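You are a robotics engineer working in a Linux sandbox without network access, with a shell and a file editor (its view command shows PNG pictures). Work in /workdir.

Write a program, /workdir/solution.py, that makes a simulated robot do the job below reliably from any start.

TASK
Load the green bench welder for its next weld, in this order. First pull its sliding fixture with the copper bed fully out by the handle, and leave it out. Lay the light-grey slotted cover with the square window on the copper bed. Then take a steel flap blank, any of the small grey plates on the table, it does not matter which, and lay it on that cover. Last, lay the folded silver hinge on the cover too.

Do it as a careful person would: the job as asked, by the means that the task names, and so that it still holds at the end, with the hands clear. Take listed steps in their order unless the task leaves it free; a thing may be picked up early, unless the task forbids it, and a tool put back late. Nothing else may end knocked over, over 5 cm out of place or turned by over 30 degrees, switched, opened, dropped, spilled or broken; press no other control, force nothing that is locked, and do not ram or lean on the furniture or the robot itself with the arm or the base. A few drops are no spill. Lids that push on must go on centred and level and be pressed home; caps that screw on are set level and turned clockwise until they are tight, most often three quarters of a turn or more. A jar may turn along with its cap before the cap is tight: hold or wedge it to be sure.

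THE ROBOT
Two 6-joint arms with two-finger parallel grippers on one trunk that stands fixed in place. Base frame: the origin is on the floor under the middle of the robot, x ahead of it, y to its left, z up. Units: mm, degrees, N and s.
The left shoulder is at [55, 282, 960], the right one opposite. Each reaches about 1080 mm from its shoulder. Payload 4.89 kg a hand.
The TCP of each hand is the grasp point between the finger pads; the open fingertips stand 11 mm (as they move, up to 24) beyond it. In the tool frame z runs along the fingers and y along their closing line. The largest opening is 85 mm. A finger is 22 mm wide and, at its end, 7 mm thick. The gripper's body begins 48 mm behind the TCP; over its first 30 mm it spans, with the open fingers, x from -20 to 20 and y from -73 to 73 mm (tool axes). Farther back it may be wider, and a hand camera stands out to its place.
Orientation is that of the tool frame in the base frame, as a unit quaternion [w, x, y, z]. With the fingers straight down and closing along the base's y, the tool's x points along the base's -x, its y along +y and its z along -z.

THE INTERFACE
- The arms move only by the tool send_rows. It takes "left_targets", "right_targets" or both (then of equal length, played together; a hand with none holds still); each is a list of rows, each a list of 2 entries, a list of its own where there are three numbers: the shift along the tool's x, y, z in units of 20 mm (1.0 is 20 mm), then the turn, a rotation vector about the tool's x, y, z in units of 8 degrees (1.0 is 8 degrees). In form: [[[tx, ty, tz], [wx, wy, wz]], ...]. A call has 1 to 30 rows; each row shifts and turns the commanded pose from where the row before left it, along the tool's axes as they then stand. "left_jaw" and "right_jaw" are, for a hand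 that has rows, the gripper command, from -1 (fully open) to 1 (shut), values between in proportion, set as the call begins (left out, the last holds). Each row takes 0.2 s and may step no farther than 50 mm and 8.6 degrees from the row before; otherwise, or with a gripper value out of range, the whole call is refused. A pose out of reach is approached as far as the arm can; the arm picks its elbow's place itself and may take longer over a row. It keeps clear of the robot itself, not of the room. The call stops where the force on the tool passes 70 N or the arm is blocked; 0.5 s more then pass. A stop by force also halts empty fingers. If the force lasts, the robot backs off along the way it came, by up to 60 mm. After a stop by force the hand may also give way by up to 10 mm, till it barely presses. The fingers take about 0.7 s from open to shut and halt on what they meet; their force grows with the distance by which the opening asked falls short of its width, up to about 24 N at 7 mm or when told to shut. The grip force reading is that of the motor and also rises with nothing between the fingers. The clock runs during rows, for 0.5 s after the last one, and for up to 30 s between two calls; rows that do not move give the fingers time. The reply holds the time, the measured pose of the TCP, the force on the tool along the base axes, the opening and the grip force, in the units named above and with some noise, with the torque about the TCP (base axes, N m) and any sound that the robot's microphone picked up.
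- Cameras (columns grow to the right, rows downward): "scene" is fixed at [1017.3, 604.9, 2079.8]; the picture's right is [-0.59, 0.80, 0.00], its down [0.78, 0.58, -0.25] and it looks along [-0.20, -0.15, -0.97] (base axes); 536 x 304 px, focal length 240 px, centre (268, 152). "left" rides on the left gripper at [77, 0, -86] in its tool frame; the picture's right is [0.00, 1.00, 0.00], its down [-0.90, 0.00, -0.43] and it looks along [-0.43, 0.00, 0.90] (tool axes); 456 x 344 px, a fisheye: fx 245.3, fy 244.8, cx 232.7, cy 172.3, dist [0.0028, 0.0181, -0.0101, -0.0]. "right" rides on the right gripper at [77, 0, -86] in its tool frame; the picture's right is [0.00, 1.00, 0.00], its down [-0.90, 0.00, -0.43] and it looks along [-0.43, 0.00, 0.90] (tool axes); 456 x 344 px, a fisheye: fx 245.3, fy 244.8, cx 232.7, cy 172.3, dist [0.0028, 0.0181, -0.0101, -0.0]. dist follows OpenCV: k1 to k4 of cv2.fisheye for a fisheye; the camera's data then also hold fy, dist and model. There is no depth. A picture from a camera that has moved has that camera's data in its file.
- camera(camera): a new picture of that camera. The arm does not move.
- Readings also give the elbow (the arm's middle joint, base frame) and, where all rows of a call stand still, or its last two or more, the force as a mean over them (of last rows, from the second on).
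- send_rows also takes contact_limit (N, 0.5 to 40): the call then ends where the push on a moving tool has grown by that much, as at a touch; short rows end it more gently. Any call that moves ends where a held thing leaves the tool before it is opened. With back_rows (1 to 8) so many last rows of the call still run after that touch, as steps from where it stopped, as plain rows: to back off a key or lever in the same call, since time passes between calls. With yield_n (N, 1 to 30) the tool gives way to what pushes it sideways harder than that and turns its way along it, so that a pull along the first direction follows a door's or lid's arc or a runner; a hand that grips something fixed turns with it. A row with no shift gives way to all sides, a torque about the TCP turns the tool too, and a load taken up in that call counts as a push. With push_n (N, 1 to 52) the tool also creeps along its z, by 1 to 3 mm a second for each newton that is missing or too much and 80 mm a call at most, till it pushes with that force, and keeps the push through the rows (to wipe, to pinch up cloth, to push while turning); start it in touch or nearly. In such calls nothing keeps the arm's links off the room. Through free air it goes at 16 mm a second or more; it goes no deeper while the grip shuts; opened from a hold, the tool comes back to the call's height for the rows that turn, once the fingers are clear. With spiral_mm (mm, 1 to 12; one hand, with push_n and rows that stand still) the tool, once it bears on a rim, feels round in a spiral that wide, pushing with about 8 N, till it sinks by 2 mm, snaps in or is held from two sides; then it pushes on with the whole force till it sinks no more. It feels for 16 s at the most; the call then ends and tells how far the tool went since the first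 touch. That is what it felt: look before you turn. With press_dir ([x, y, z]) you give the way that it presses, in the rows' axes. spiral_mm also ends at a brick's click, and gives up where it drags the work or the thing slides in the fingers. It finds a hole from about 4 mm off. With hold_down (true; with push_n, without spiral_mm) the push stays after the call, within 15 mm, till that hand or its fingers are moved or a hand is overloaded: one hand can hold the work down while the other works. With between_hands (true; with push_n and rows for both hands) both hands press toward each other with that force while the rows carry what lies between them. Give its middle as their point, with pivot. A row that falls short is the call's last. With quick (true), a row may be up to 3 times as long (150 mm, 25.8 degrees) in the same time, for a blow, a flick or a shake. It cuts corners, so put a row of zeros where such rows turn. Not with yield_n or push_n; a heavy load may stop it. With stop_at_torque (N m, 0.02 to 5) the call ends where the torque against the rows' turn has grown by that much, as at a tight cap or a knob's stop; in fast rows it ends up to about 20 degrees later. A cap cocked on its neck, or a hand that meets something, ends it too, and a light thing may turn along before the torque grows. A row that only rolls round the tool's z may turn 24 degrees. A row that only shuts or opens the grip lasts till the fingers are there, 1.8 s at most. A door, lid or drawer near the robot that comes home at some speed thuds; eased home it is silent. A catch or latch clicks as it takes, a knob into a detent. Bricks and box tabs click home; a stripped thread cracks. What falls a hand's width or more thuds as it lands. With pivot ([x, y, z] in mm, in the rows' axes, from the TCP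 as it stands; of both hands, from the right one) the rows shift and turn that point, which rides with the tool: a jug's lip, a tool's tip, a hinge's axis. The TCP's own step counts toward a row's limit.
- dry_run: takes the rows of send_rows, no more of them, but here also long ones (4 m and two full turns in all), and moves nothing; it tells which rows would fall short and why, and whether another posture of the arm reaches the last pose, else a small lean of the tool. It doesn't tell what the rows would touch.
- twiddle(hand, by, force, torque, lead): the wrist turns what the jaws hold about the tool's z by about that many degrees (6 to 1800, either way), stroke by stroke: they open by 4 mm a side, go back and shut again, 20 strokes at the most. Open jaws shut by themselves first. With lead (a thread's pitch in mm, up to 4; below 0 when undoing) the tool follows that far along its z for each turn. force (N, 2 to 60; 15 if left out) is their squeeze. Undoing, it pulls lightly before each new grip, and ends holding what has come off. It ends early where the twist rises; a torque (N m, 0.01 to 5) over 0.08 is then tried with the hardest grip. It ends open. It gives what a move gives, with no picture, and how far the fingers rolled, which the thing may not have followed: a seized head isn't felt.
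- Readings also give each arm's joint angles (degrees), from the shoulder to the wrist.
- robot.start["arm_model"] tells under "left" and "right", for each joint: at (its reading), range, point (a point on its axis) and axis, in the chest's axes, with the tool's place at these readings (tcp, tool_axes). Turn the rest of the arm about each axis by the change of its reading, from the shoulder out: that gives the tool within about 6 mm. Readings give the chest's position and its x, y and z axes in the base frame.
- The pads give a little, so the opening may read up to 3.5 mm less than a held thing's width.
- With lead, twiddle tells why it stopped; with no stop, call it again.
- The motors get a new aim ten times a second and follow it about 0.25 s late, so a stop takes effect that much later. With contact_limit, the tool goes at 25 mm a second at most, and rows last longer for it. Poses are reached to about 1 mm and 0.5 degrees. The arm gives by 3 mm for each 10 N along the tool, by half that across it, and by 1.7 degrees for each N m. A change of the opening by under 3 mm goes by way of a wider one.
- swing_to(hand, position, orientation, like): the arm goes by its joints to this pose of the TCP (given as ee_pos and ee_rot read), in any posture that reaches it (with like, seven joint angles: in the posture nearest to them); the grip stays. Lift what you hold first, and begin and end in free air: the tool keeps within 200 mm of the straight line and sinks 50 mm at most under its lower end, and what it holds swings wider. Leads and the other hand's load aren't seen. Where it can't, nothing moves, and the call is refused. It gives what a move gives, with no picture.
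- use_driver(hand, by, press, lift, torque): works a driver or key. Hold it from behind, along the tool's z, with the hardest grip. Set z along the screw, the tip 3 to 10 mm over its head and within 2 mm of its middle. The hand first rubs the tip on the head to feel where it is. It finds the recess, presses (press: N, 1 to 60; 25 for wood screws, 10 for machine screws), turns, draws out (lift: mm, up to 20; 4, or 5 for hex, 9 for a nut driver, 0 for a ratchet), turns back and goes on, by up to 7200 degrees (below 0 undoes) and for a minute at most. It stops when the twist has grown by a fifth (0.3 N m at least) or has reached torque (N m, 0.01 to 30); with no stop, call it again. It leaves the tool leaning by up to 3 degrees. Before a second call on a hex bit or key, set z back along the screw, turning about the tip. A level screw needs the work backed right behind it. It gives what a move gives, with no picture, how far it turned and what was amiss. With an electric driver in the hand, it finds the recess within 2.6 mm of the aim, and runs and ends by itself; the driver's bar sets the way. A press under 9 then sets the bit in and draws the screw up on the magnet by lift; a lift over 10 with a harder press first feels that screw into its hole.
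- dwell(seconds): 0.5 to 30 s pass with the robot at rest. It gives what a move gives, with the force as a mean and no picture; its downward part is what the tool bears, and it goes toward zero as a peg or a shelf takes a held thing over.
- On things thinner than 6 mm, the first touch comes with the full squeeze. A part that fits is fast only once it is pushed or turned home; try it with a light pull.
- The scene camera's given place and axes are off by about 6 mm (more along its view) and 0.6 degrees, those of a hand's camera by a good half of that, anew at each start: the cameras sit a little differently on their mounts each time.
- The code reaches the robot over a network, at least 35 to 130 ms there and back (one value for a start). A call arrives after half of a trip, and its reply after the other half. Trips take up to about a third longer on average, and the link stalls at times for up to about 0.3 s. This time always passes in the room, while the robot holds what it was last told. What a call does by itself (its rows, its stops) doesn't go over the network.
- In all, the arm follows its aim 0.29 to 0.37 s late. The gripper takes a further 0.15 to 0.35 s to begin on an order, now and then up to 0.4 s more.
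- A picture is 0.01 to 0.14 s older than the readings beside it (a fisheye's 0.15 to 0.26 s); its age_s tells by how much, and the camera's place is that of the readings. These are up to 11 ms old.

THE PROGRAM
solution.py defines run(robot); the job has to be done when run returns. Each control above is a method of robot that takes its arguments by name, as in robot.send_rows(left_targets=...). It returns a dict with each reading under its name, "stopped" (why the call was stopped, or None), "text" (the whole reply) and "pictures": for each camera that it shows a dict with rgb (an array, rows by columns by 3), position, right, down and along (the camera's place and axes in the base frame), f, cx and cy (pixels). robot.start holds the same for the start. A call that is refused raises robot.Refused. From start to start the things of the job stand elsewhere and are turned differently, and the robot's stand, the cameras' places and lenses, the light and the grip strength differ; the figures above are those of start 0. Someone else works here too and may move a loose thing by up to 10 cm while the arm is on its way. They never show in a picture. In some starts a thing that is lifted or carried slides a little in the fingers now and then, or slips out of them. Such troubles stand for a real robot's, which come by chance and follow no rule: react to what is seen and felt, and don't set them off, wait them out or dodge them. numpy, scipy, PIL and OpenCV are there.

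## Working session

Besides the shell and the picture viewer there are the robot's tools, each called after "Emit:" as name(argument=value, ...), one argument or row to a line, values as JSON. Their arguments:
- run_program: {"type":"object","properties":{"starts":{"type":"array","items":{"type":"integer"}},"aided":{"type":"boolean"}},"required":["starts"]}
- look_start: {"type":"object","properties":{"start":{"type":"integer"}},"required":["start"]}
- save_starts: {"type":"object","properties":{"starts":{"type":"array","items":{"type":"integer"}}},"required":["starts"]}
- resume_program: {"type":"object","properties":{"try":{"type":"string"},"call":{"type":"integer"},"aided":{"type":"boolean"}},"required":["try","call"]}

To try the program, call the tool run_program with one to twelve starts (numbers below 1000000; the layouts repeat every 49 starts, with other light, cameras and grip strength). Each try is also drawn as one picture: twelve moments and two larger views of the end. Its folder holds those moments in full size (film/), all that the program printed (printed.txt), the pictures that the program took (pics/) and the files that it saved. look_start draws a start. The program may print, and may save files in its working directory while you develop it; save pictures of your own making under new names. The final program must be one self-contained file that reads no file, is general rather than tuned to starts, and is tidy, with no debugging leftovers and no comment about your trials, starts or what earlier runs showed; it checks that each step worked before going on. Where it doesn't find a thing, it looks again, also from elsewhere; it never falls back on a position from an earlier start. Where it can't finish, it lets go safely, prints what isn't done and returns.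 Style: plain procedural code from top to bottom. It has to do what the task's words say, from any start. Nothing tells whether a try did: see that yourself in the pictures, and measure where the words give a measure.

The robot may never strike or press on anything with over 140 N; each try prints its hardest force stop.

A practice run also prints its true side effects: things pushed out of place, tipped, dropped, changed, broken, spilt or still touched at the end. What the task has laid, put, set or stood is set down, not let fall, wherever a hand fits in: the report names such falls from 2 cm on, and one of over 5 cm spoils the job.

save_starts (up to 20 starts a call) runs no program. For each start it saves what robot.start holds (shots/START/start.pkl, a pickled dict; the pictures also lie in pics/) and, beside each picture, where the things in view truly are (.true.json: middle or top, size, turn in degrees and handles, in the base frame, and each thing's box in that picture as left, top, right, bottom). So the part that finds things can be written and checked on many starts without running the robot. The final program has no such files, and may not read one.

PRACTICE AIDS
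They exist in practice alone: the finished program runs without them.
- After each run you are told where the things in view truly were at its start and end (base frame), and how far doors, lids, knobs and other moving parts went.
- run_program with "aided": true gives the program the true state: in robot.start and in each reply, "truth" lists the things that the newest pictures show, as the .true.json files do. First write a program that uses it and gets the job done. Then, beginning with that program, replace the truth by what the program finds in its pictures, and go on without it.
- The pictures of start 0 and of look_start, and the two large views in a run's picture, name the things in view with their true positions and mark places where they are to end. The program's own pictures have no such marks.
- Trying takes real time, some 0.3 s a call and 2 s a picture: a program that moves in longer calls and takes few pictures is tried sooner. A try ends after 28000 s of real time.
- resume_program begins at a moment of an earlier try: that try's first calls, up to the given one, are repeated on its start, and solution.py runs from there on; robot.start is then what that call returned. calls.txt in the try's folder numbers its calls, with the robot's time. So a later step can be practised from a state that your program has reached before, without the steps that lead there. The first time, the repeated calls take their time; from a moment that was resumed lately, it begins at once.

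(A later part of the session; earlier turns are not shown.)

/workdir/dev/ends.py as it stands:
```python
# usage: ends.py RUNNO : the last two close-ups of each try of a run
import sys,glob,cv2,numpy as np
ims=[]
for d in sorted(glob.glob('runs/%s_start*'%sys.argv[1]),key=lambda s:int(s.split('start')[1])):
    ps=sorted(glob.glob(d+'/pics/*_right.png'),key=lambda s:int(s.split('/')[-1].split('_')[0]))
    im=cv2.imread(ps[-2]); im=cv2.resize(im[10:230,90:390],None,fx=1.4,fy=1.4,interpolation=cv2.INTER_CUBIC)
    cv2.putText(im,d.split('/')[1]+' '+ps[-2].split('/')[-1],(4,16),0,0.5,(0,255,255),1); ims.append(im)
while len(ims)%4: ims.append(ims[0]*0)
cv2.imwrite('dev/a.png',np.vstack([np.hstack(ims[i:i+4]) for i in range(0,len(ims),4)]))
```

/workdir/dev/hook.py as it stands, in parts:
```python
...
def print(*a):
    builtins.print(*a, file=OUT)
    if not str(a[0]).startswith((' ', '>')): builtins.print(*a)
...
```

View /workdir/dev/b.png

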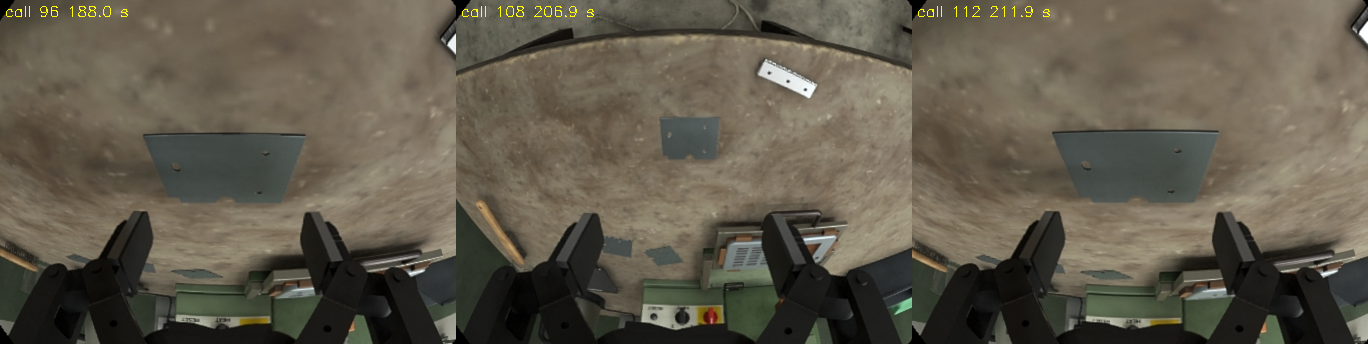

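Emit:
run_program(
  starts=[5001,5012,5023,5034,5045,5056,5067,5078,5089,5100,5111,5122],
  aided=false,
)

```text
start 5001: the program ran to its end; ended at 285 s after 160 calls; force stops 0; side effects: none; picture: runs/032_start5001/film.png
truly, at the start (base frame, mm): welding shuttle middle [1107.0, -40.0, 778.0], slid to 0.0 (shut 0.0, open 105.0); slotted vent cover middle [796.0, 135.0, 754.0], turned 84.0 degrees; welding nest top [1110.0, -40.0, 786.0], turned -90.0 degrees; steel flap blank middle [770.0, -220.0, 751.0], turned 0.0 degrees; butt hinge middle [681.0, -102.0, 753.0], turned 161.0 degrees; steel flap blank middle [1215.0, 865.0, 758.0], turned -33.0 degrees; steel flap blank middle [1191.0, 776.0, 761.0], turned -66.0 degrees; steel flap blank middle [1192.0, 691.0, 757.0], turned -112.0 degrees; steel flap blank middle [1196.0, 697.0, 757.0], turned -106.0 degrees; steel flap blank middle [1204.0, 714.0, 759.0], turned -107.0 degrees; steel flap blank middle [1212.0, 729.0, 759.0], turned -90.0 degrees; steel flap blank middle [1223.0, 743.0, 758.0], turned -90.0 degrees; steel flap blank middle [1230.0, 758.0, 758.0], turned -109.0 degrees; steel flap blank middle [1230.0, 772.0, 759.0], turned -109.0 degrees; steel flap blank middle [1246.0, 791.0, 759.0], turned -112.0 degrees; steel flap blank middle [1115.0, 717.0, 765.0], turned -43.0 degrees
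truly, at the end (base frame, mm): welding shuttle middle [1002.0, -40.0, 778.0], slid to 105.0 (shut 0.0, open 105.0); slotted vent cover middle [1004.0, -42.0, 790.0], turned -180.0 degrees; welding nest top [1005.0, -40.0, 786.0], turned -90.0 degrees; steel flap blank middle [1018.0, -87.0, 795.0], turned 1.0 degrees; steel flap blank middle [1215.0, 865.0, 758.0], turned -33.0 degrees; steel flap blank middle [1191.0, 776.0, 761.0], turned -66.0 degrees; steel flap blank middle [1196.0, 697.0, 757.0], turned -106.0 degrees; steel flap blank middle [1204.0, 714.0, 759.0], turned -107.0 degrees; steel flap blank middle [1212.0, 729.0, 759.0], turned -90.0 degrees; steel flap blank middle [1223.0, 743.0, 758.0], turned -90.0 degrees; steel flap blank middle [1230.0, 772.0, 759.0], turned -109.0 degrees; steel flap blank middle [1246.0, 791.0, 759.0], turned -112.0 degrees; steel flap blank middle [1115.0, 717.0, 765.0], turned -43.0 degrees; steel flap blank middle [1094.0, 914.0, 765.0], turned -67.0 degrees; steel flap blank middle [1116.0, 923.0, 764.0], turned -58.0 degrees; steel flap blank middle [1125.0, 800.0, 768.0], turned -58.0 degrees
truly, parts that move: welding shuttle slides from 0 (shut) to 105 (open) mm: 0 at the start, 0 to 105 on the way, 105 at the end
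The welder is loaded.

start 5012: the program ran to its end; ended at 317 s after 174 calls; force stops 0; side effects: none; picture: runs/032_start5012/film.png
truly, at the start (base frame, mm): welding shuttle middle [1057.0, -90.0, 778.0], slid to 0.0 (shut 0.0, open 105.0); slotted vent cover middle [836.0, 237.0, 754.0], turned 68.0 degrees; welding nest top [1060.0, -90.0, 786.0], turned -90.0 degrees; steel flap blank middle [720.0, -270.0, 751.0], turned 0.0 degrees; butt hinge middle [653.0, -161.0, 753.0], turned 15.0 degrees; steel flap blank middle [1165.0, 815.0, 758.0], turned -33.0 degrees; steel flap blank middle [1123.0, 707.0, 760.0], turned -71.0 degrees; steel flap blank middle [1141.0, 726.0, 761.0], turned -66.0 degrees; steel flap blank middle [1142.0, 641.0, 757.0], turned -112.0 degrees; steel flap blank middle [1146.0, 647.0, 757.0], turned -106.0 degrees; steel flap blank middle [1154.0, 664.0, 759.0], turned -107.0 degrees; steel flap blank middle [1162.0, 680.0, 759.0], turned -90.0 degrees; steel flap blank middle [1173.0, 693.0, 758.0], turned -90.0 degrees; steel flap blank middle [1180.0, 708.0, 758.0], turned -109.0 degrees; steel flap blank middle [1180.0, 722.0, 759.0], turned -109.0 degrees; steel flap blank middle [1191.0, 735.0, 759.0], turned -115.0 degrees
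truly, at the end (base frame, mm): welding shuttle middle [952.0, -90.0, 778.0], slid to 105.0 (shut 0.0, open 105.0); slotted vent cover middle [954.0, -92.0, 790.0], turned -180.0 degrees; welding nest top [955.0, -90.0, 786.0], turned -90.0 degrees; steel flap blank middle [967.0, -107.0, 795.0], turned 0.0 degrees; steel flap blank middle [1165.0, 815.0, 758.0], turned -33.0 degrees; steel flap blank middle [1141.0, 726.0, 761.0], turned -66.0 degrees; steel flap blank middle [1142.0, 641.0, 757.0], turned -112.0 degrees; steel flap blank middle [1146.0, 647.0, 757.0], turned -106.0 degrees; steel flap blank middle [1154.0, 664.0, 759.0], turned -107.0 degrees; steel flap blank middle [1162.0, 680.0, 759.0], turned -90.0 degrees; steel flap blank middle [1173.0, 693.0, 758.0], turned -90.0 degrees; steel flap blank middle [1180.0, 708.0, 758.0], turned -109.0 degrees; steel flap blank middle [1180.0, 722.0, 759.0], turned -109.0 degrees; steel flap blank middle [1196.0, 741.0, 759.0], turned -112.0 degrees; steel flap blank middle [1065.0, 667.0, 765.0], turned -43.0 degrees; steel flap blank middle [1002.0, 838.0, 761.0], turned -44.0 degrees
truly, parts that move: welding shuttle slides from 0 (shut) to 105 (open) mm: 0 at the start, 0 to 105 on the way, 105 at the end
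The welder is loaded.

start 5023: the program ran to its end; ended at 318 s after 163 calls; force stops 0; side effects: none; picture: runs/032_start5023/film.png
truly, at the start (base frame, mm): welding shuttle middle [1007.0, -90.0, 778.0], slid to 0.0 (shut 0.0, open 105.0); slotted vent cover middle [636.0, 362.0, 754.0], turned 135.0 degrees; welding nest top [1010.0, -90.0, 786.0], turned -90.0 degrees; steel flap blank middle [670.0, -270.0, 751.0], turned 0.0 degrees; butt hinge middle [729.0, -35.0, 753.0], turned 105.0 degrees; steel flap blank middle [952.0, 834.0, 755.0], turned -73.0 degrees; steel flap blank middle [985.0, 853.0, 755.0], turned -57.0 degrees; steel flap blank middle [1016.0, 869.0, 756.0], turned -64.0 degrees; steel flap blank middle [1115.0, 815.0, 758.0], turned -33.0 degrees; steel flap blank middle [1073.0, 707.0, 760.0], turned -71.0 degrees; steel flap blank middle [1091.0, 726.0, 761.0], turned -66.0 degrees; steel flap blank middle [1092.0, 641.0, 757.0], turned -112.0 degrees; steel flap blank middle [1096.0, 647.0, 757.0], turned -106.0 degrees; steel flap blank middle [1104.0, 664.0, 759.0], turned -107.0 degrees; steel flap blank middle [1112.0, 680.0, 759.0], turned -90.0 degrees; steel flap blank middle [1123.0, 693.0, 758.0], turned -90.0 degrees
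truly, at the end (base frame, mm): welding shuttle middle [902.0, -90.0, 778.0], slid to 105.0 (shut 0.0, open 105.0); slotted vent cover middle [904.0, -91.0, 790.0], turned -180.0 degrees; welding nest top [905.0, -90.0, 786.0], turned -90.0 degrees; steel flap blank middle [918.0, -107.0, 795.0], turned 1.0 degrees; butt hinge middle [869.0, -107.0, 797.0], turned 1.0 degrees; steel flap blank middle [1115.0, 815.0, 758.0], turned -33.0 degrees; steel flap blank middle [1091.0, 726.0, 761.0], turned -66.0 degrees; steel flap blank middle [1096.0, 647.0, 757.0], turned -106.0 degrees; steel flap blank middle [1104.0, 664.0, 759.0], turned -107.0 degrees; steel flap blank middle [1112.0, 680.0, 759.0], turned -90.0 degrees; steel flap blank middle [1123.0, 693.0, 758.0], turned -90.0 degrees; steel flap blank middle [1130.0, 708.0, 758.0], turned -109.0 degrees; steel flap blank middle [1130.0, 722.0, 759.0], turned -109.0 degrees; steel flap blank middle [1146.0, 741.0, 759.0], turned -112.0 degrees; steel flap blank middle [1015.0, 667.0, 765.0], turned -43.0 degrees; steel flap blank middle [952.0, 838.0, 761.0], turned -44.0 degrees
truly, parts that move: welding shuttle slides from 0 (shut) to 105 (open) mm: 0 at the start, 0 to 105 on the way, 105 at the end
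Trying again: stopped in row 8 (right hand): the held thing left the tool; the commanded pose is now the measured one
The welder is loaded.

start 5034: the program ran to its end; ended at 372 s after 190 calls; force stops 0; side effects: none; picture: runs/032_start5034/film.png
truly, at the start (base frame, mm): welding shuttle middle [1057.0, 10.0, 778.0], slid to 0.0 (shut 0.0, open 105.0); slotted vent cover middle [809.0, 317.0, 754.0], turned 35.0 degrees; welding nest top [1060.0, 10.0, 786.0], turned -90.0 degrees; steel flap blank middle [720.0, -170.0, 751.0], turned 0.0 degrees; butt hinge middle [755.0, -31.0, 753.0], turned -82.0 degrees; steel flap blank middle [1165.0, 915.0, 758.0], turned -33.0 degrees; steel flap blank middle [1142.0, 826.0, 761.0], turned -66.0 degrees; steel flap blank middle [1142.0, 741.0, 757.0], turned -112.0 degrees; steel flap blank middle [1146.0, 747.0, 757.0], turned -106.0 degrees; steel flap blank middle [1154.0, 764.0, 759.0], turned -107.0 degrees; steel flap blank middle [1162.0, 780.0, 759.0], turned -90.0 degrees; steel flap blank middle [1173.0, 793.0, 758.0], turned -90.0 degrees; steel flap blank middle [1180.0, 808.0, 758.0], turned -109.0 degrees; steel flap blank middle [1180.0, 822.0, 759.0], turned -109.0 degrees; steel flap blank middle [1196.0, 841.0, 759.0], turned -112.0 degrees; steel flap blank middle [1065.0, 767.0, 765.0], turned -43.0 degrees
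truly, at the end (base frame, mm): welding shuttle middle [952.0, 10.0, 778.0], slid to 105.0 (shut 0.0, open 105.0); slotted vent cover middle [954.0, 8.0, 790.0], turned 180.0 degrees; welding nest top [955.0, 10.0, 786.0], turned -90.0 degrees; steel flap blank middle [968.0, -9.0, 795.0], turned 0.0 degrees; steel flap blank middle [1165.0, 915.0, 758.0], turned -33.0 degrees; steel flap blank middle [1142.0, 826.0, 761.0], turned -66.0 degrees; steel flap blank middle [1146.0, 747.0, 757.0], turned -106.0 degrees; steel flap blank middle [1154.0, 764.0, 759.0], turned -107.0 degrees; steel flap blank middle [1162.0, 780.0, 759.0], turned -90.0 degrees; steel flap blank middle [1173.0, 793.0, 758.0], turned -90.0 degrees; steel flap blank middle [1180.0, 808.0, 758.0], turned -109.0 degrees; steel flap blank middle [1180.0, 822.0, 759.0], turned -109.0 degrees; steel flap blank middle [1191.0, 835.0, 759.0], turned -115.0 degrees; steel flap blank middle [1196.0, 841.0, 759.0], turned -112.0 degrees; steel flap blank middle [1065.0, 767.0, 765.0], turned -43.0 degrees; steel flap blank middle [1044.0, 964.0, 765.0], turned -67.0 degrees
truly, parts that move: welding shuttle slides from 0 (shut) to 105 (open) mm: 0 at the start, 0 to 105 on the way, 105 at the end
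The welder is loaded.

start 5045: the program ran to its end; ended at 310 s after 166 calls; force stops 0; side effects: none; picture: runs/032_start5045/film.png
truly, at the start (base frame, mm): welding shuttle middle [1007.0, -40.0, 778.0], slid to 0.0 (shut 0.0, open 105.0); slotted vent cover middle [720.0, 401.0, 754.0], turned 147.0 degrees; welding nest top [1010.0, -40.0, 786.0], turned -90.0 degrees; steel flap blank middle [670.0, -220.0, 751.0], turned 0.0 degrees; butt hinge middle [573.0, -74.0, 753.0], turned -128.0 degrees; steel flap blank middle [952.0, 884.0, 755.0], turned -73.0 degrees; steel flap blank middle [1016.0, 919.0, 756.0], turned -64.0 degrees; steel flap blank middle [1115.0, 865.0, 758.0], turned -33.0 degrees; steel flap blank middle [1073.0, 757.0, 760.0], turned -71.0 degrees; steel flap blank middle [1091.0, 776.0, 761.0], turned -66.0 degrees; steel flap blank middle [1092.0, 691.0, 757.0], turned -112.0 degrees; steel flap blank middle [1096.0, 697.0, 757.0], turned -106.0 degrees; steel flap blank middle [1104.0, 714.0, 759.0], turned -107.0 degrees; steel flap blank middle [1112.0, 730.0, 759.0], turned -90.0 degrees; steel flap blank middle [1123.0, 743.0, 758.0], turned -90.0 degrees; steel flap blank middle [1130.0, 758.0, 758.0], turned -109.0 degrees
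truly, at the end (base frame, mm): welding shuttle middle [902.0, -40.0, 778.0], slid to 105.0 (shut 0.0, open 105.0); slotted vent cover middle [904.0, -41.0, 790.0], turned -180.0 degrees; welding nest top [905.0, -40.0, 786.0], turned -90.0 degrees; steel flap blank middle [919.0, -56.0, 795.0], turned 1.0 degrees; butt hinge middle [871.0, -58.0, 797.0], turned 1.0 degrees; steel flap blank middle [1115.0, 865.0, 758.0], turned -33.0 degrees; steel flap blank middle [1073.0, 757.0, 760.0], turned -71.0 degrees; steel flap blank middle [1091.0, 776.0, 761.0], turned -66.0 degrees; steel flap blank middle [1092.0, 691.0, 757.0], turned -112.0 degrees; steel flap blank middle [1096.0, 697.0, 757.0], turned -106.0 degrees; steel flap blank middle [1104.0, 714.0, 759.0], turned -107.0 degrees; steel flap blank middle [1112.0, 730.0, 759.0], turned -90.0 degrees; steel flap blank middle [1123.0, 743.0, 758.0], turned -90.0 degrees; steel flap blank middle [1130.0, 758.0, 758.0], turned -109.0 degrees; steel flap blank middle [1130.0, 772.0, 759.0], turned -109.0 degrees; steel flap blank middle [1141.0, 785.0, 759.0], turned -115.0 degrees
truly, parts that move: welding shuttle slides from 0 (shut) to 105 (open) mm: 0 at the start, 0 to 105 on the way, 105 at the end
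The welder is loaded.

start 5056: the program ran to its end; ended at 270 s after 140 calls; force stops 0; side effects: none; picture: runs/032_start5056/film.png
truly, at the start (base frame, mm): welding shuttle middle [1057.0, -40.0, 778.0], slid to 0.0 (shut 0.0, open 105.0); slotted vent cover middle [647.0, 403.0, 754.0], turned 166.0 degrees; welding nest top [1060.0, -40.0, 786.0], turned -90.0 degrees; steel flap blank middle [720.0, -220.0, 751.0], turned 0.0 degrees; butt hinge middle [784.0, -92.0, 753.0], turned 149.0 degrees; steel flap blank middle [1165.0, 865.0, 758.0], turned -33.0 degrees; steel flap blank middle [1123.0, 757.0, 760.0], turned -71.0 degrees; steel flap blank middle [1141.0, 776.0, 761.0], turned -66.0 degrees; steel flap blank middle [1142.0, 691.0, 757.0], turned -112.0 degrees; steel flap blank middle [1146.0, 697.0, 757.0], turned -106.0 degrees; steel flap blank middle [1154.0, 714.0, 759.0], turned -107.0 degrees; steel flap blank middle [1162.0, 730.0, 759.0], turned -90.0 degrees; steel flap blank middle [1173.0, 743.0, 758.0], turned -90.0 degrees; steel flap blank middle [1180.0, 758.0, 758.0], turned -109.0 degrees; steel flap blank middle [1180.0, 772.0, 759.0], turned -109.0 degrees; steel flap blank middle [1191.0, 785.0, 759.0], turned -115.0 degrees
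truly, at the end (base frame, mm): welding shuttle middle [952.0, -40.0, 778.0], slid to 105.0 (shut 0.0, open 105.0); slotted vent cover middle [954.0, -42.0, 790.0], turned -180.0 degrees; welding nest top [955.0, -40.0, 786.0], turned -90.0 degrees; steel flap blank middle [967.0, -57.0, 795.0], turned 0.0 degrees; butt hinge middle [921.0, -58.0, 797.0], turned 0.0 degrees; steel flap blank middle [1165.0, 865.0, 758.0], turned -33.0 degrees; steel flap blank middle [1123.0, 757.0, 760.0], turned -71.0 degrees; steel flap blank middle [1141.0, 776.0, 761.0], turned -66.0 degrees; steel flap blank middle [1146.0, 697.0, 757.0], turned -106.0 degrees; steel flap blank middle [1154.0, 714.0, 759.0], turned -107.0 degrees; steel flap blank middle [1162.0, 730.0, 759.0], turned -90.0 degrees; steel flap blank middle [1173.0, 743.0, 758.0], turned -90.0 degrees; steel flap blank middle [1180.0, 758.0, 758.0], turned -109.0 degrees; steel flap blank middle [1180.0, 772.0, 759.0], turned -109.0 degrees; steel flap blank middle [1191.0, 785.0, 759.0], turned -115.0 degrees; steel flap blank middle [1196.0, 791.0, 759.0], turned -112.0 degrees
truly, parts that move: welding shuttle slides from 0 (shut) to 105 (open) mm: 0 at the start, 0 to 105 on the way, 105 at the end
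The welder is loaded.

start 5067: the program ran to its end; ended at 314 s after 165 calls; force stops 0; side effects: none; picture: runs/032_start5067/film.png
truly, at the start (base frame, mm): welding shuttle middle [1057.0, -40.0, 778.0], slid to 0.0 (shut 0.0, open 105.0); slotted vent cover middle [690.0, 432.0, 754.0], turned 125.0 degrees; welding nest top [1060.0, -40.0, 786.0], turned -90.0 degrees; steel flap blank middle [720.0, -220.0, 751.0], turned 0.0 degrees; butt hinge middle [688.0, 139.0, 753.0], turned 67.0 degrees; steel flap blank middle [1165.0, 865.0, 758.0], turned -33.0 degrees; steel flap blank middle [1123.0, 757.0, 760.0], turned -71.0 degrees; steel flap blank middle [1141.0, 776.0, 761.0], turned -66.0 degrees; steel flap blank middle [1142.0, 691.0, 757.0], turned -112.0 degrees; steel flap blank middle [1146.0, 697.0, 757.0], turned -106.0 degrees; steel flap blank middle [1154.0, 714.0, 759.0], turned -107.0 degrees; steel flap blank middle [1162.0, 730.0, 759.0], turned -90.0 degrees; steel flap blank middle [1173.0, 743.0, 758.0], turned -90.0 degrees; steel flap blank middle [1180.0, 758.0, 758.0], turned -109.0 degrees; steel flap blank middle [1180.0, 772.0, 759.0], turned -109.0 degrees; steel flap blank middle [1191.0, 785.0, 759.0], turned -115.0 degrees
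truly, at the end (base frame, mm): welding shuttle middle [952.0, -40.0, 778.0], slid to 105.0 (shut 0.0, open 105.0); slotted vent cover middle [954.0, -41.0, 790.0], turned -180.0 degrees; welding nest top [955.0, -40.0, 786.0], turned -90.0 degrees; steel flap blank middle [968.0, -58.0, 795.0], turned 0.0 degrees; steel flap blank middle [1165.0, 865.0, 758.0], turned -33.0 degrees; steel flap blank middle [1078.0, 739.0, 758.0], turned -80.0 degrees; steel flap blank middle [1123.0, 757.0, 760.0], turned -71.0 degrees; steel flap blank middle [1141.0, 776.0, 761.0], turned -66.0 degrees; steel flap blank middle [1142.0, 691.0, 757.0], turned -112.0 degrees; steel flap blank middle [1146.0, 697.0, 757.0], turned -106.0 degrees; steel flap blank middle [1154.0, 714.0, 759.0], turned -107.0 degrees; steel flap blank middle [1162.0, 730.0, 759.0], turned -90.0 degrees; steel flap blank middle [1173.0, 743.0, 758.0], turned -90.0 degrees; steel flap blank middle [1180.0, 758.0, 758.0], turned -109.0 degrees; steel flap blank middle [1180.0, 772.0, 759.0], turned -109.0 degrees; steel flap blank middle [1191.0, 785.0, 759.0], turned -115.0 degrees
truly, parts that move: welding shuttle slides from 0 (shut) to 105 (open) mm: 0 at the start, 0 to 105 on the way, 105 at the end
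The welder is loaded.

start 5078: the program ran to its end; ended at 302 s after 160 calls; force stops 0; side effects: none; picture: runs/032_start5078/film.png
truly, at the start (base frame, mm): welding shuttle middle [1107.0, -40.0, 778.0], slid to 0.0 (shut 0.0, open 105.0); slotted vent cover middle [759.0, 375.0, 754.0], turned 42.0 degrees; welding nest top [1110.0, -40.0, 786.0], turned -90.0 degrees; steel flap blank middle [770.0, -220.0, 751.0], turned 0.0 degrees; butt hinge middle [657.0, -121.0, 753.0], turned 3.0 degrees; steel flap blank middle [1052.0, 884.0, 755.0], turned -73.0 degrees; steel flap blank middle [1116.0, 919.0, 756.0], turned -64.0 degrees; steel flap blank middle [1215.0, 865.0, 758.0], turned -33.0 degrees; steel flap blank middle [1173.0, 757.0, 760.0], turned -71.0 degrees; steel flap blank middle [1191.0, 776.0, 761.0], turned -66.0 degrees; steel flap blank middle [1192.0, 691.0, 757.0], turned -112.0 degrees; steel flap blank middle [1196.0, 697.0, 757.0], turned -106.0 degrees; steel flap blank middle [1204.0, 714.0, 759.0], turned -107.0 degrees; steel flap blank middle [1212.0, 729.0, 759.0], turned -90.0 degrees; steel flap blank middle [1223.0, 743.0, 758.0], turned -90.0 degrees; steel flap blank middle [1230.0, 758.0, 758.0], turned -109.0 degrees
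truly, at the end (base frame, mm): welding shuttle middle [1002.0, -40.0, 778.0], slid to 105.0 (shut 0.0, open 105.0); slotted vent cover middle [1005.0, -41.0, 790.0], turned -179.0 degrees; welding nest top [1005.0, -40.0, 786.0], turned -90.0 degrees; steel flap blank middle [1020.0, -85.0, 795.0], turned 1.0 degrees; steel flap blank middle [1215.0, 865.0, 758.0], turned -33.0 degrees; steel flap blank middle [1191.0, 776.0, 761.0], turned -66.0 degrees; steel flap blank middle [1192.0, 691.0, 757.0], turned -112.0 degrees; steel flap blank middle [1196.0, 697.0, 757.0], turned -106.0 degrees; steel flap blank middle [1204.0, 714.0, 759.0], turned -107.0 degrees; steel flap blank middle [1212.0, 729.0, 759.0], turned -90.0 degrees; steel flap blank middle [1223.0, 743.0, 758.0], turned -90.0 degrees; steel flap blank middle [1230.0, 758.0, 758.0], turned -109.0 degrees; steel flap blank middle [1230.0, 772.0, 759.0], turned -109.0 degrees; steel flap blank middle [1241.0, 785.0, 759.0], turned -115.0 degrees; steel flap blank middle [1246.0, 791.0, 759.0], turned -112.0 degrees; steel flap blank middle [1115.0, 717.0, 765.0], turned -43.0 degrees
truly, parts that move: welding shuttle slides from 0 (shut) to 105 (open) mm: 0 at the start, 0 to 105 on the way, 105 at the end
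The welder is loaded.

start 5089: the program ran to its end; ended at 317 s after 175 calls; force stops 0; side effects: none; picture: runs/032_start5089/film.png
truly, at the start (base frame, mm): welding shuttle middle [1007.0, -40.0, 778.0], slid to 0.0 (shut 0.0, open 105.0); slotted vent cover middle [772.0, 41.0, 754.0], turned 175.0 degrees; welding nest top [1010.0, -40.0, 786.0], turned -90.0 degrees; steel flap blank middle [670.0, -220.0, 751.0], turned 0.0 degrees; butt hinge middle [581.0, 107.0, 753.0], turned 147.0 degrees; steel flap blank middle [1016.0, 919.0, 756.0], turned -64.0 degrees; steel flap blank middle [1115.0, 865.0, 758.0], turned -33.0 degrees; steel flap blank middle [1091.0, 776.0, 761.0], turned -66.0 degrees; steel flap blank middle [1092.0, 691.0, 757.0], turned -112.0 degrees; steel flap blank middle [1096.0, 697.0, 757.0], turned -106.0 degrees; steel flap blank middle [1104.0, 714.0, 759.0], turned -107.0 degrees; steel flap blank middle [1112.0, 730.0, 759.0], turned -90.0 degrees; steel flap blank middle [1123.0, 743.0, 758.0], turned -90.0 degrees; steel flap blank middle [1130.0, 758.0, 758.0], turned -109.0 degrees; steel flap blank middle [1130.0, 772.0, 759.0], turned -109.0 degrees; steel flap blank middle [1146.0, 791.0, 759.0], turned -112.0 degrees
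truly, at the end (base frame, mm): welding shuttle middle [902.0, -40.0, 778.0], slid to 105.0 (shut 0.0, open 105.0); slotted vent cover middle [904.0, -41.0, 790.0], turned 180.0 degrees; welding nest top [905.0, -40.0, 786.0], turned -90.0 degrees; steel flap blank middle [916.0, -59.0, 795.0], turned 0.0 degrees; butt hinge middle [865.0, -58.0, 797.0], turned 1.0 degrees; steel flap blank middle [1115.0, 865.0, 758.0], turned -33.0 degrees; steel flap blank middle [1091.0, 776.0, 761.0], turned -66.0 degrees; steel flap blank middle [1096.0, 697.0, 757.0], turned -106.0 degrees; steel flap blank middle [1104.0, 714.0, 759.0], turned -107.0 degrees; steel flap blank middle [1112.0, 730.0, 759.0], turned -90.0 degrees; steel flap blank middle [1123.0, 743.0, 758.0], turned -90.0 degrees; steel flap blank middle [1130.0, 758.0, 758.0], turned -109.0 degrees; steel flap blank middle [1130.0, 772.0, 759.0], turned -109.0 degrees; steel flap blank middle [1146.0, 791.0, 759.0], turned -112.0 degrees; steel flap blank middle [1015.0, 717.0, 765.0], turned -43.0 degrees; steel flap blank middle [952.0, 888.0, 761.0], turned -44.0 degrees
truly, parts that move: welding shuttle slides from 0 (shut) to 105 (open) mm: 0 at the start, 0 to 105 on the way, 105 at the end
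The welder is loaded.

start 5100: the program ran to its end; ended at 312 s after 170 calls; force stops 0; side effects: none; picture: runs/032_start5100/film.png
truly, at the start (base frame, mm): welding shuttle middle [1057.0, -90.0, 778.0], slid to 0.0 (shut 0.0, open 105.0); slotted vent cover middle [809.0, 358.0, 754.0], turned -140.0 degrees; welding nest top [1060.0, -90.0, 786.0], turned -90.0 degrees; steel flap blank middle [720.0, -270.0, 751.0], turned 0.0 degrees; butt hinge middle [762.0, 11.0, 753.0], turned -115.0 degrees; steel flap blank middle [1002.0, 834.0, 755.0], turned -73.0 degrees; steel flap blank middle [1066.0, 869.0, 756.0], turned -64.0 degrees; steel flap blank middle [1165.0, 815.0, 758.0], turned -33.0 degrees; steel flap blank middle [1123.0, 707.0, 760.0], turned -71.0 degrees; steel flap blank middle [1141.0, 726.0, 761.0], turned -66.0 degrees; steel flap blank middle [1142.0, 641.0, 757.0], turned -112.0 degrees; steel flap blank middle [1146.0, 647.0, 757.0], turned -106.0 degrees; steel flap blank middle [1154.0, 664.0, 759.0], turned -107.0 degrees; steel flap blank middle [1162.0, 680.0, 759.0], turned -90.0 degrees; steel flap blank middle [1173.0, 693.0, 758.0], turned -90.0 degrees; steel flap blank middle [1180.0, 708.0, 758.0], turned -109.0 degrees
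truly, at the end (base frame, mm): welding shuttle middle [952.0, -90.0, 778.0], slid to 105.0 (shut 0.0, open 105.0); slotted vent cover middle [954.0, -92.0, 790.0], turned 180.0 degrees; welding nest top [955.0, -90.0, 786.0], turned -90.0 degrees; steel flap blank middle [967.0, -108.0, 795.0], turned 0.0 degrees; steel flap blank middle [1165.0, 815.0, 758.0], turned -33.0 degrees; steel flap blank middle [1141.0, 726.0, 761.0], turned -66.0 degrees; steel flap blank middle [1142.0, 641.0, 757.0], turned -112.0 degrees; steel flap blank middle [1146.0, 647.0, 757.0], turned -106.0 degrees; steel flap blank middle [1154.0, 664.0, 759.0], turned -107.0 degrees; steel flap blank middle [1162.0, 680.0, 759.0], turned -90.0 degrees; steel flap blank middle [1173.0, 693.0, 758.0], turned -90.0 degrees; steel flap blank middle [1180.0, 708.0, 758.0], turned -109.0 degrees; steel flap blank middle [1180.0, 722.0, 759.0], turned -109.0 degrees; steel flap blank middle [1191.0, 735.0, 759.0], turned -115.0 degrees; steel flap blank middle [1196.0, 741.0, 759.0], turned -112.0 degrees; steel flap blank middle [1065.0, 667.0, 765.0], turned -43.0 degrees
truly, parts that move: welding shuttle slides from 0 (shut) to 105 (open) mm: 0 at the start, 0 to 105 on the way, 105 at the end
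The welder is loaded.

start 5111: the program ran to its end; ended at 303 s after 157 calls; force stops 0; side effects: none; picture: runs/032_start5111/film.png
truly, at the start (base frame, mm): welding shuttle middle [1057.0, -40.0, 778.0], slid to 0.0 (shut 0.0, open 105.0); slotted vent cover middle [822.0, 97.0, 754.0], turned -11.0 degrees; welding nest top [1060.0, -40.0, 786.0], turned -90.0 degrees; steel flap blank middle [720.0, -220.0, 751.0], turned 0.0 degrees; butt hinge middle [725.0, -105.0, 753.0], turned 127.0 degrees; steel flap blank middle [1002.0, 884.0, 755.0], turned -73.0 degrees; steel flap blank middle [1066.0, 919.0, 756.0], turned -64.0 degrees; steel flap blank middle [1165.0, 865.0, 758.0], turned -33.0 degrees; steel flap blank middle [1123.0, 757.0, 760.0], turned -71.0 degrees; steel flap blank middle [1141.0, 776.0, 761.0], turned -66.0 degrees; steel flap blank middle [1142.0, 691.0, 757.0], turned -112.0 degrees; steel flap blank middle [1146.0, 697.0, 757.0], turned -106.0 degrees; steel flap blank middle [1154.0, 714.0, 759.0], turned -107.0 degrees; steel flap blank middle [1162.0, 730.0, 759.0], turned -90.0 degrees; steel flap blank middle [1173.0, 743.0, 758.0], turned -90.0 degrees; steel flap blank middle [1180.0, 758.0, 758.0], turned -109.0 degrees
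truly, at the end (base frame, mm): welding shuttle middle [952.0, -40.0, 778.0], slid to 105.0 (shut 0.0, open 105.0); slotted vent cover middle [954.0, -39.0, 790.0], turned 180.0 degrees; welding nest top [955.0, -40.0, 786.0], turned -90.0 degrees; steel flap blank middle [966.0, -55.0, 795.0], turned 1.0 degrees; steel flap blank middle [1066.0, 919.0, 756.0], turned -64.0 degrees; steel flap blank middle [1165.0, 865.0, 758.0], turned -33.0 degrees; steel flap blank middle [1123.0, 757.0, 760.0], turned -71.0 degrees; steel flap blank middle [1141.0, 776.0, 761.0], turned -66.0 degrees; steel flap blank middle [1142.0, 691.0, 757.0], turned -112.0 degrees; steel flap blank middle [1146.0, 697.0, 757.0], turned -106.0 degrees; steel flap blank middle [1154.0, 714.0, 759.0], turned -107.0 degrees; steel flap blank middle [1162.0, 730.0, 759.0], turned -90.0 degrees; steel flap blank middle [1173.0, 743.0, 758.0], turned -90.0 degrees; steel flap blank middle [1180.0, 758.0, 758.0], turned -109.0 degrees; steel flap blank middle [1180.0, 772.0, 759.0], turned -109.0 degrees; steel flap blank middle [1191.0, 785.0, 759.0], turned -115.0 degrees
truly, parts that move: welding shuttle slides from 0 (shut) to 105 (open) mm: 0 at the start, 0 to 105 on the way, 105 at the end
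The welder is loaded.

start 5122: the program ran to its end; ended at 368 s after 198 calls; force stops 0; side effects: none; picture: runs/032_start5122/film.png
truly, at the start (base frame, mm): welding shuttle middle [1007.0, -40.0, 778.0], slid to 0.0 (shut 0.0, open 105.0); slotted vent cover middle [738.0, 269.0, 754.0], turned 37.0 degrees; welding nest top [1010.0, -40.0, 786.0], turned -90.0 degrees; steel flap blank middle [670.0, -220.0, 751.0], turned 0.0 degrees; butt hinge middle [777.0, -55.0, 753.0], turned 69.0 degrees; steel flap blank middle [952.0, 884.0, 755.0], turned -73.0 degrees; steel flap blank middle [985.0, 903.0, 755.0], turned -57.0 degrees; steel flap blank middle [1016.0, 919.0, 756.0], turned -64.0 degrees; steel flap blank middle [1115.0, 865.0, 758.0], turned -33.0 degrees; steel flap blank middle [988.0, 728.0, 756.0], turned -65.0 degrees; steel flap blank middle [1010.0, 732.0, 757.0], turned -73.0 degrees; steel flap blank middle [1073.0, 757.0, 760.0], turned -71.0 degrees; steel flap blank middle [1091.0, 776.0, 761.0], turned -66.0 degrees; steel flap blank middle [1092.0, 691.0, 757.0], turned -112.0 degrees; steel flap blank middle [1096.0, 697.0, 757.0], turned -106.0 degrees; steel flap blank middle [1104.0, 714.0, 759.0], turned -107.0 degrees
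truly, at the end (base frame, mm): welding shuttle middle [902.0, -40.0, 778.0], slid to 105.0 (shut 0.0, open 105.0); slotted vent cover middle [904.0, -41.0, 790.0], turned -180.0 degrees; welding nest top [905.0, -40.0, 786.0], turned -90.0 degrees; steel flap blank middle [917.0, -58.0, 795.0], turned 0.0 degrees; butt hinge middle [868.0, -58.0, 797.0], turned 0.0 degrees; steel flap blank middle [1115.0, 865.0, 758.0], turned -33.0 degrees; steel flap blank middle [1073.0, 757.0, 760.0], turned -71.0 degrees; steel flap blank middle [1091.0, 776.0, 761.0], turned -66.0 degrees; steel flap blank middle [1092.0, 691.0, 757.0], turned -112.0 degrees; steel flap blank middle [1096.0, 697.0, 757.0], turned -106.0 degrees; steel flap blank middle [1104.0, 714.0, 759.0], turned -107.0 degrees; steel flap blank middle [1112.0, 730.0, 759.0], turned -90.0 degrees; steel flap blank middle [1123.0, 743.0, 758.0], turned -90.0 degrees; steel flap blank middle [1130.0, 758.0, 758.0], turned -109.0 degrees; steel flap blank middle [1130.0, 772.0, 759.0], turned -109.0 degrees; steel flap blank middle [1141.0, 785.0, 759.0], turned -115.0 degrees
truly, parts that move: welding shuttle slides from 0 (shut) to 105 (open) mm: 0 at the start, 0 to 105 on the way, 105 at the end
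Trying again: stopped in row 1 (right hand): the held thing left the tool; the commanded pose is now the measured one
The welder is loaded.
```

```bash
cd /workdir && python3 dev/ends.py 032 && python3 - <<'E'
import glob,cv2,numpy as np
rows=[]
for st in (5023,5122,5034):
    d='runs/032_start%d'%st
    cams=[l.split() for l in open(d+'/calls.txt') if 'camera' in l]
    allp=sorted([p for p in glob.glob(d+'/pics/*.png') if not p.split('/')[-1].startswith('000')],key=lambda s:int(s.split('/')[-1].split('_')[0]))
    ims=[]
    for c,p in list(zip(cams,allp))[24:]:
        im=cv2.resize(cv2.imread(p),(150,113),interpolation=cv2.INTER_AREA); cv2.putText(im,'%d #%s'%(st,c[0]),(2,11),0,0.38,(0,255,255),1); ims.append(im)
    while len(ims)%13: ims.append(ims[0]*0)
    rows+=[np.hstack(ims[i:i+13]) for i in range(0,len(ims),13)]
cv2.imwrite('dev/b.png',np.vstack(rows)); print(np.vstack(rows).shape)
E
cmp solution.py runs/032_start5122/solution.py && echo same
```

```text
(1130, 1950, 3)
same
```

View /workdir/dev/a.png

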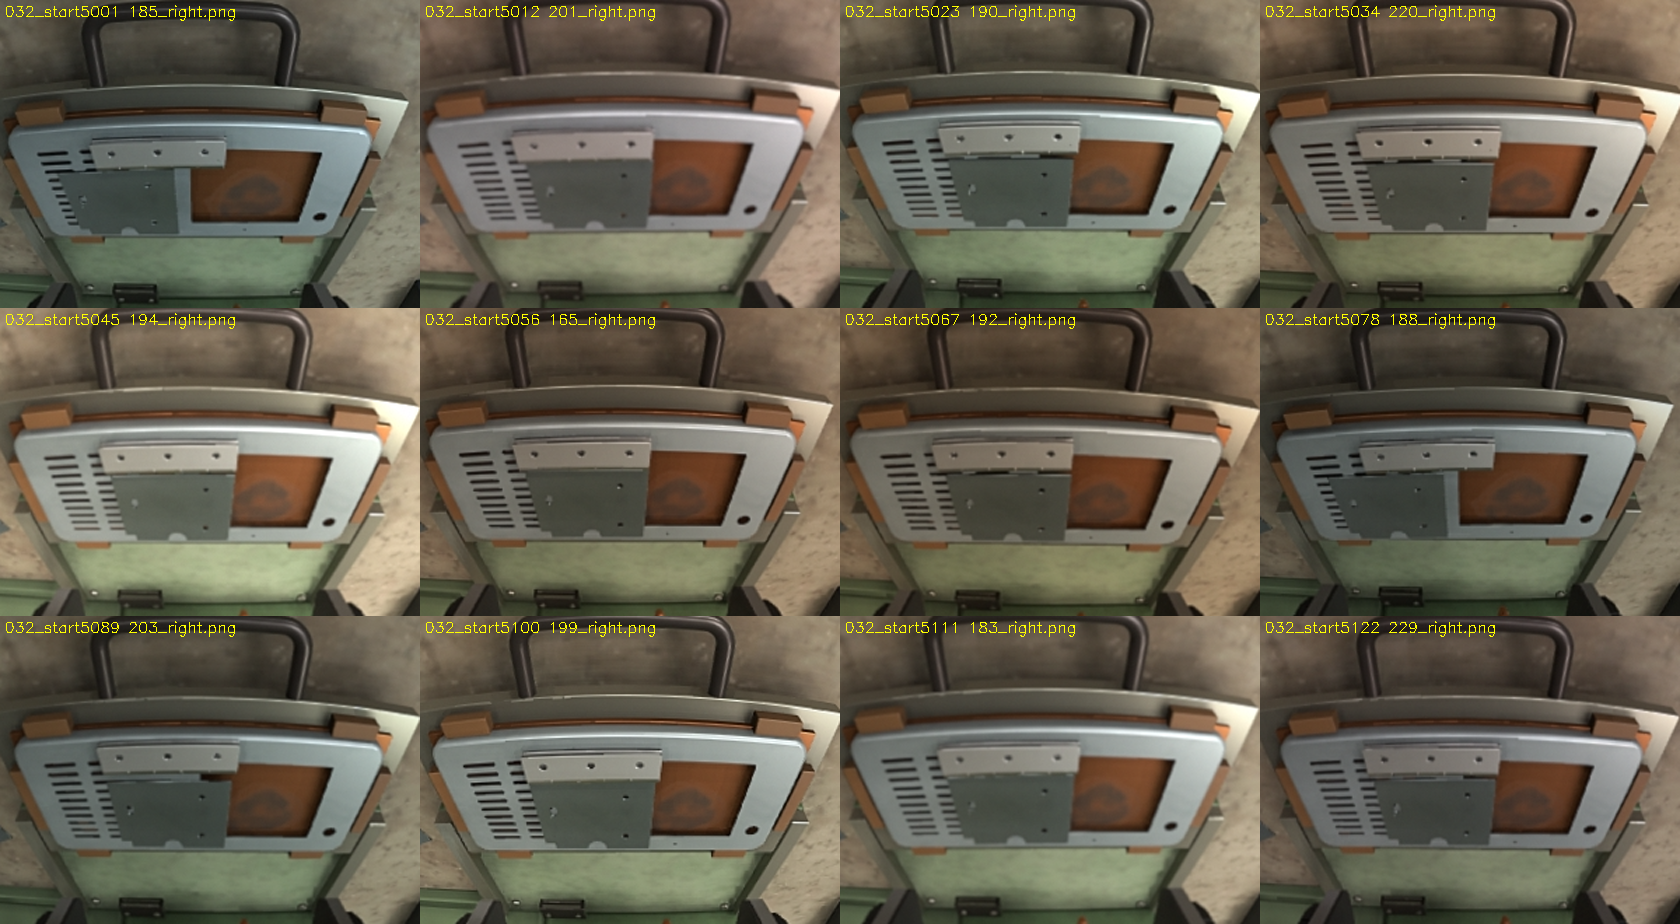

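View /workdir/dev/b.png

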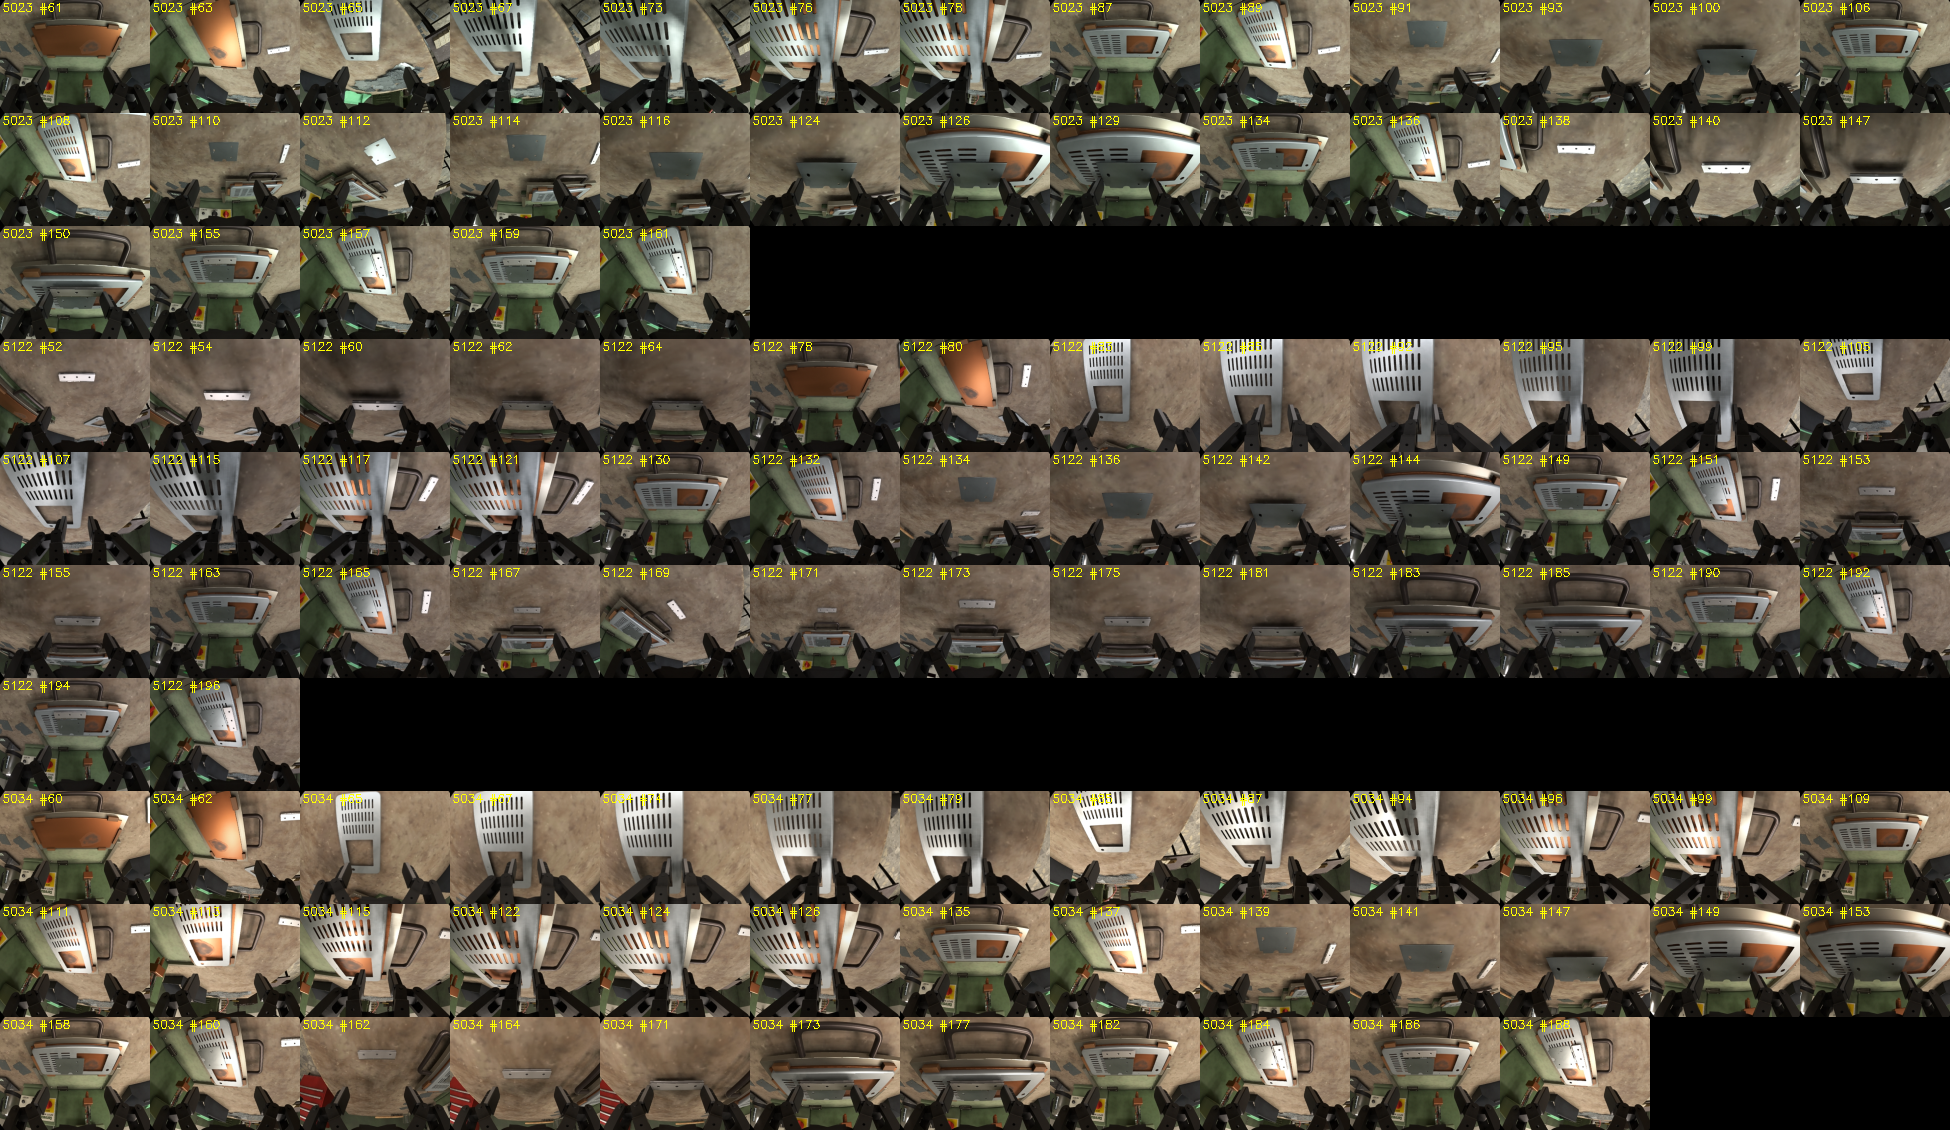

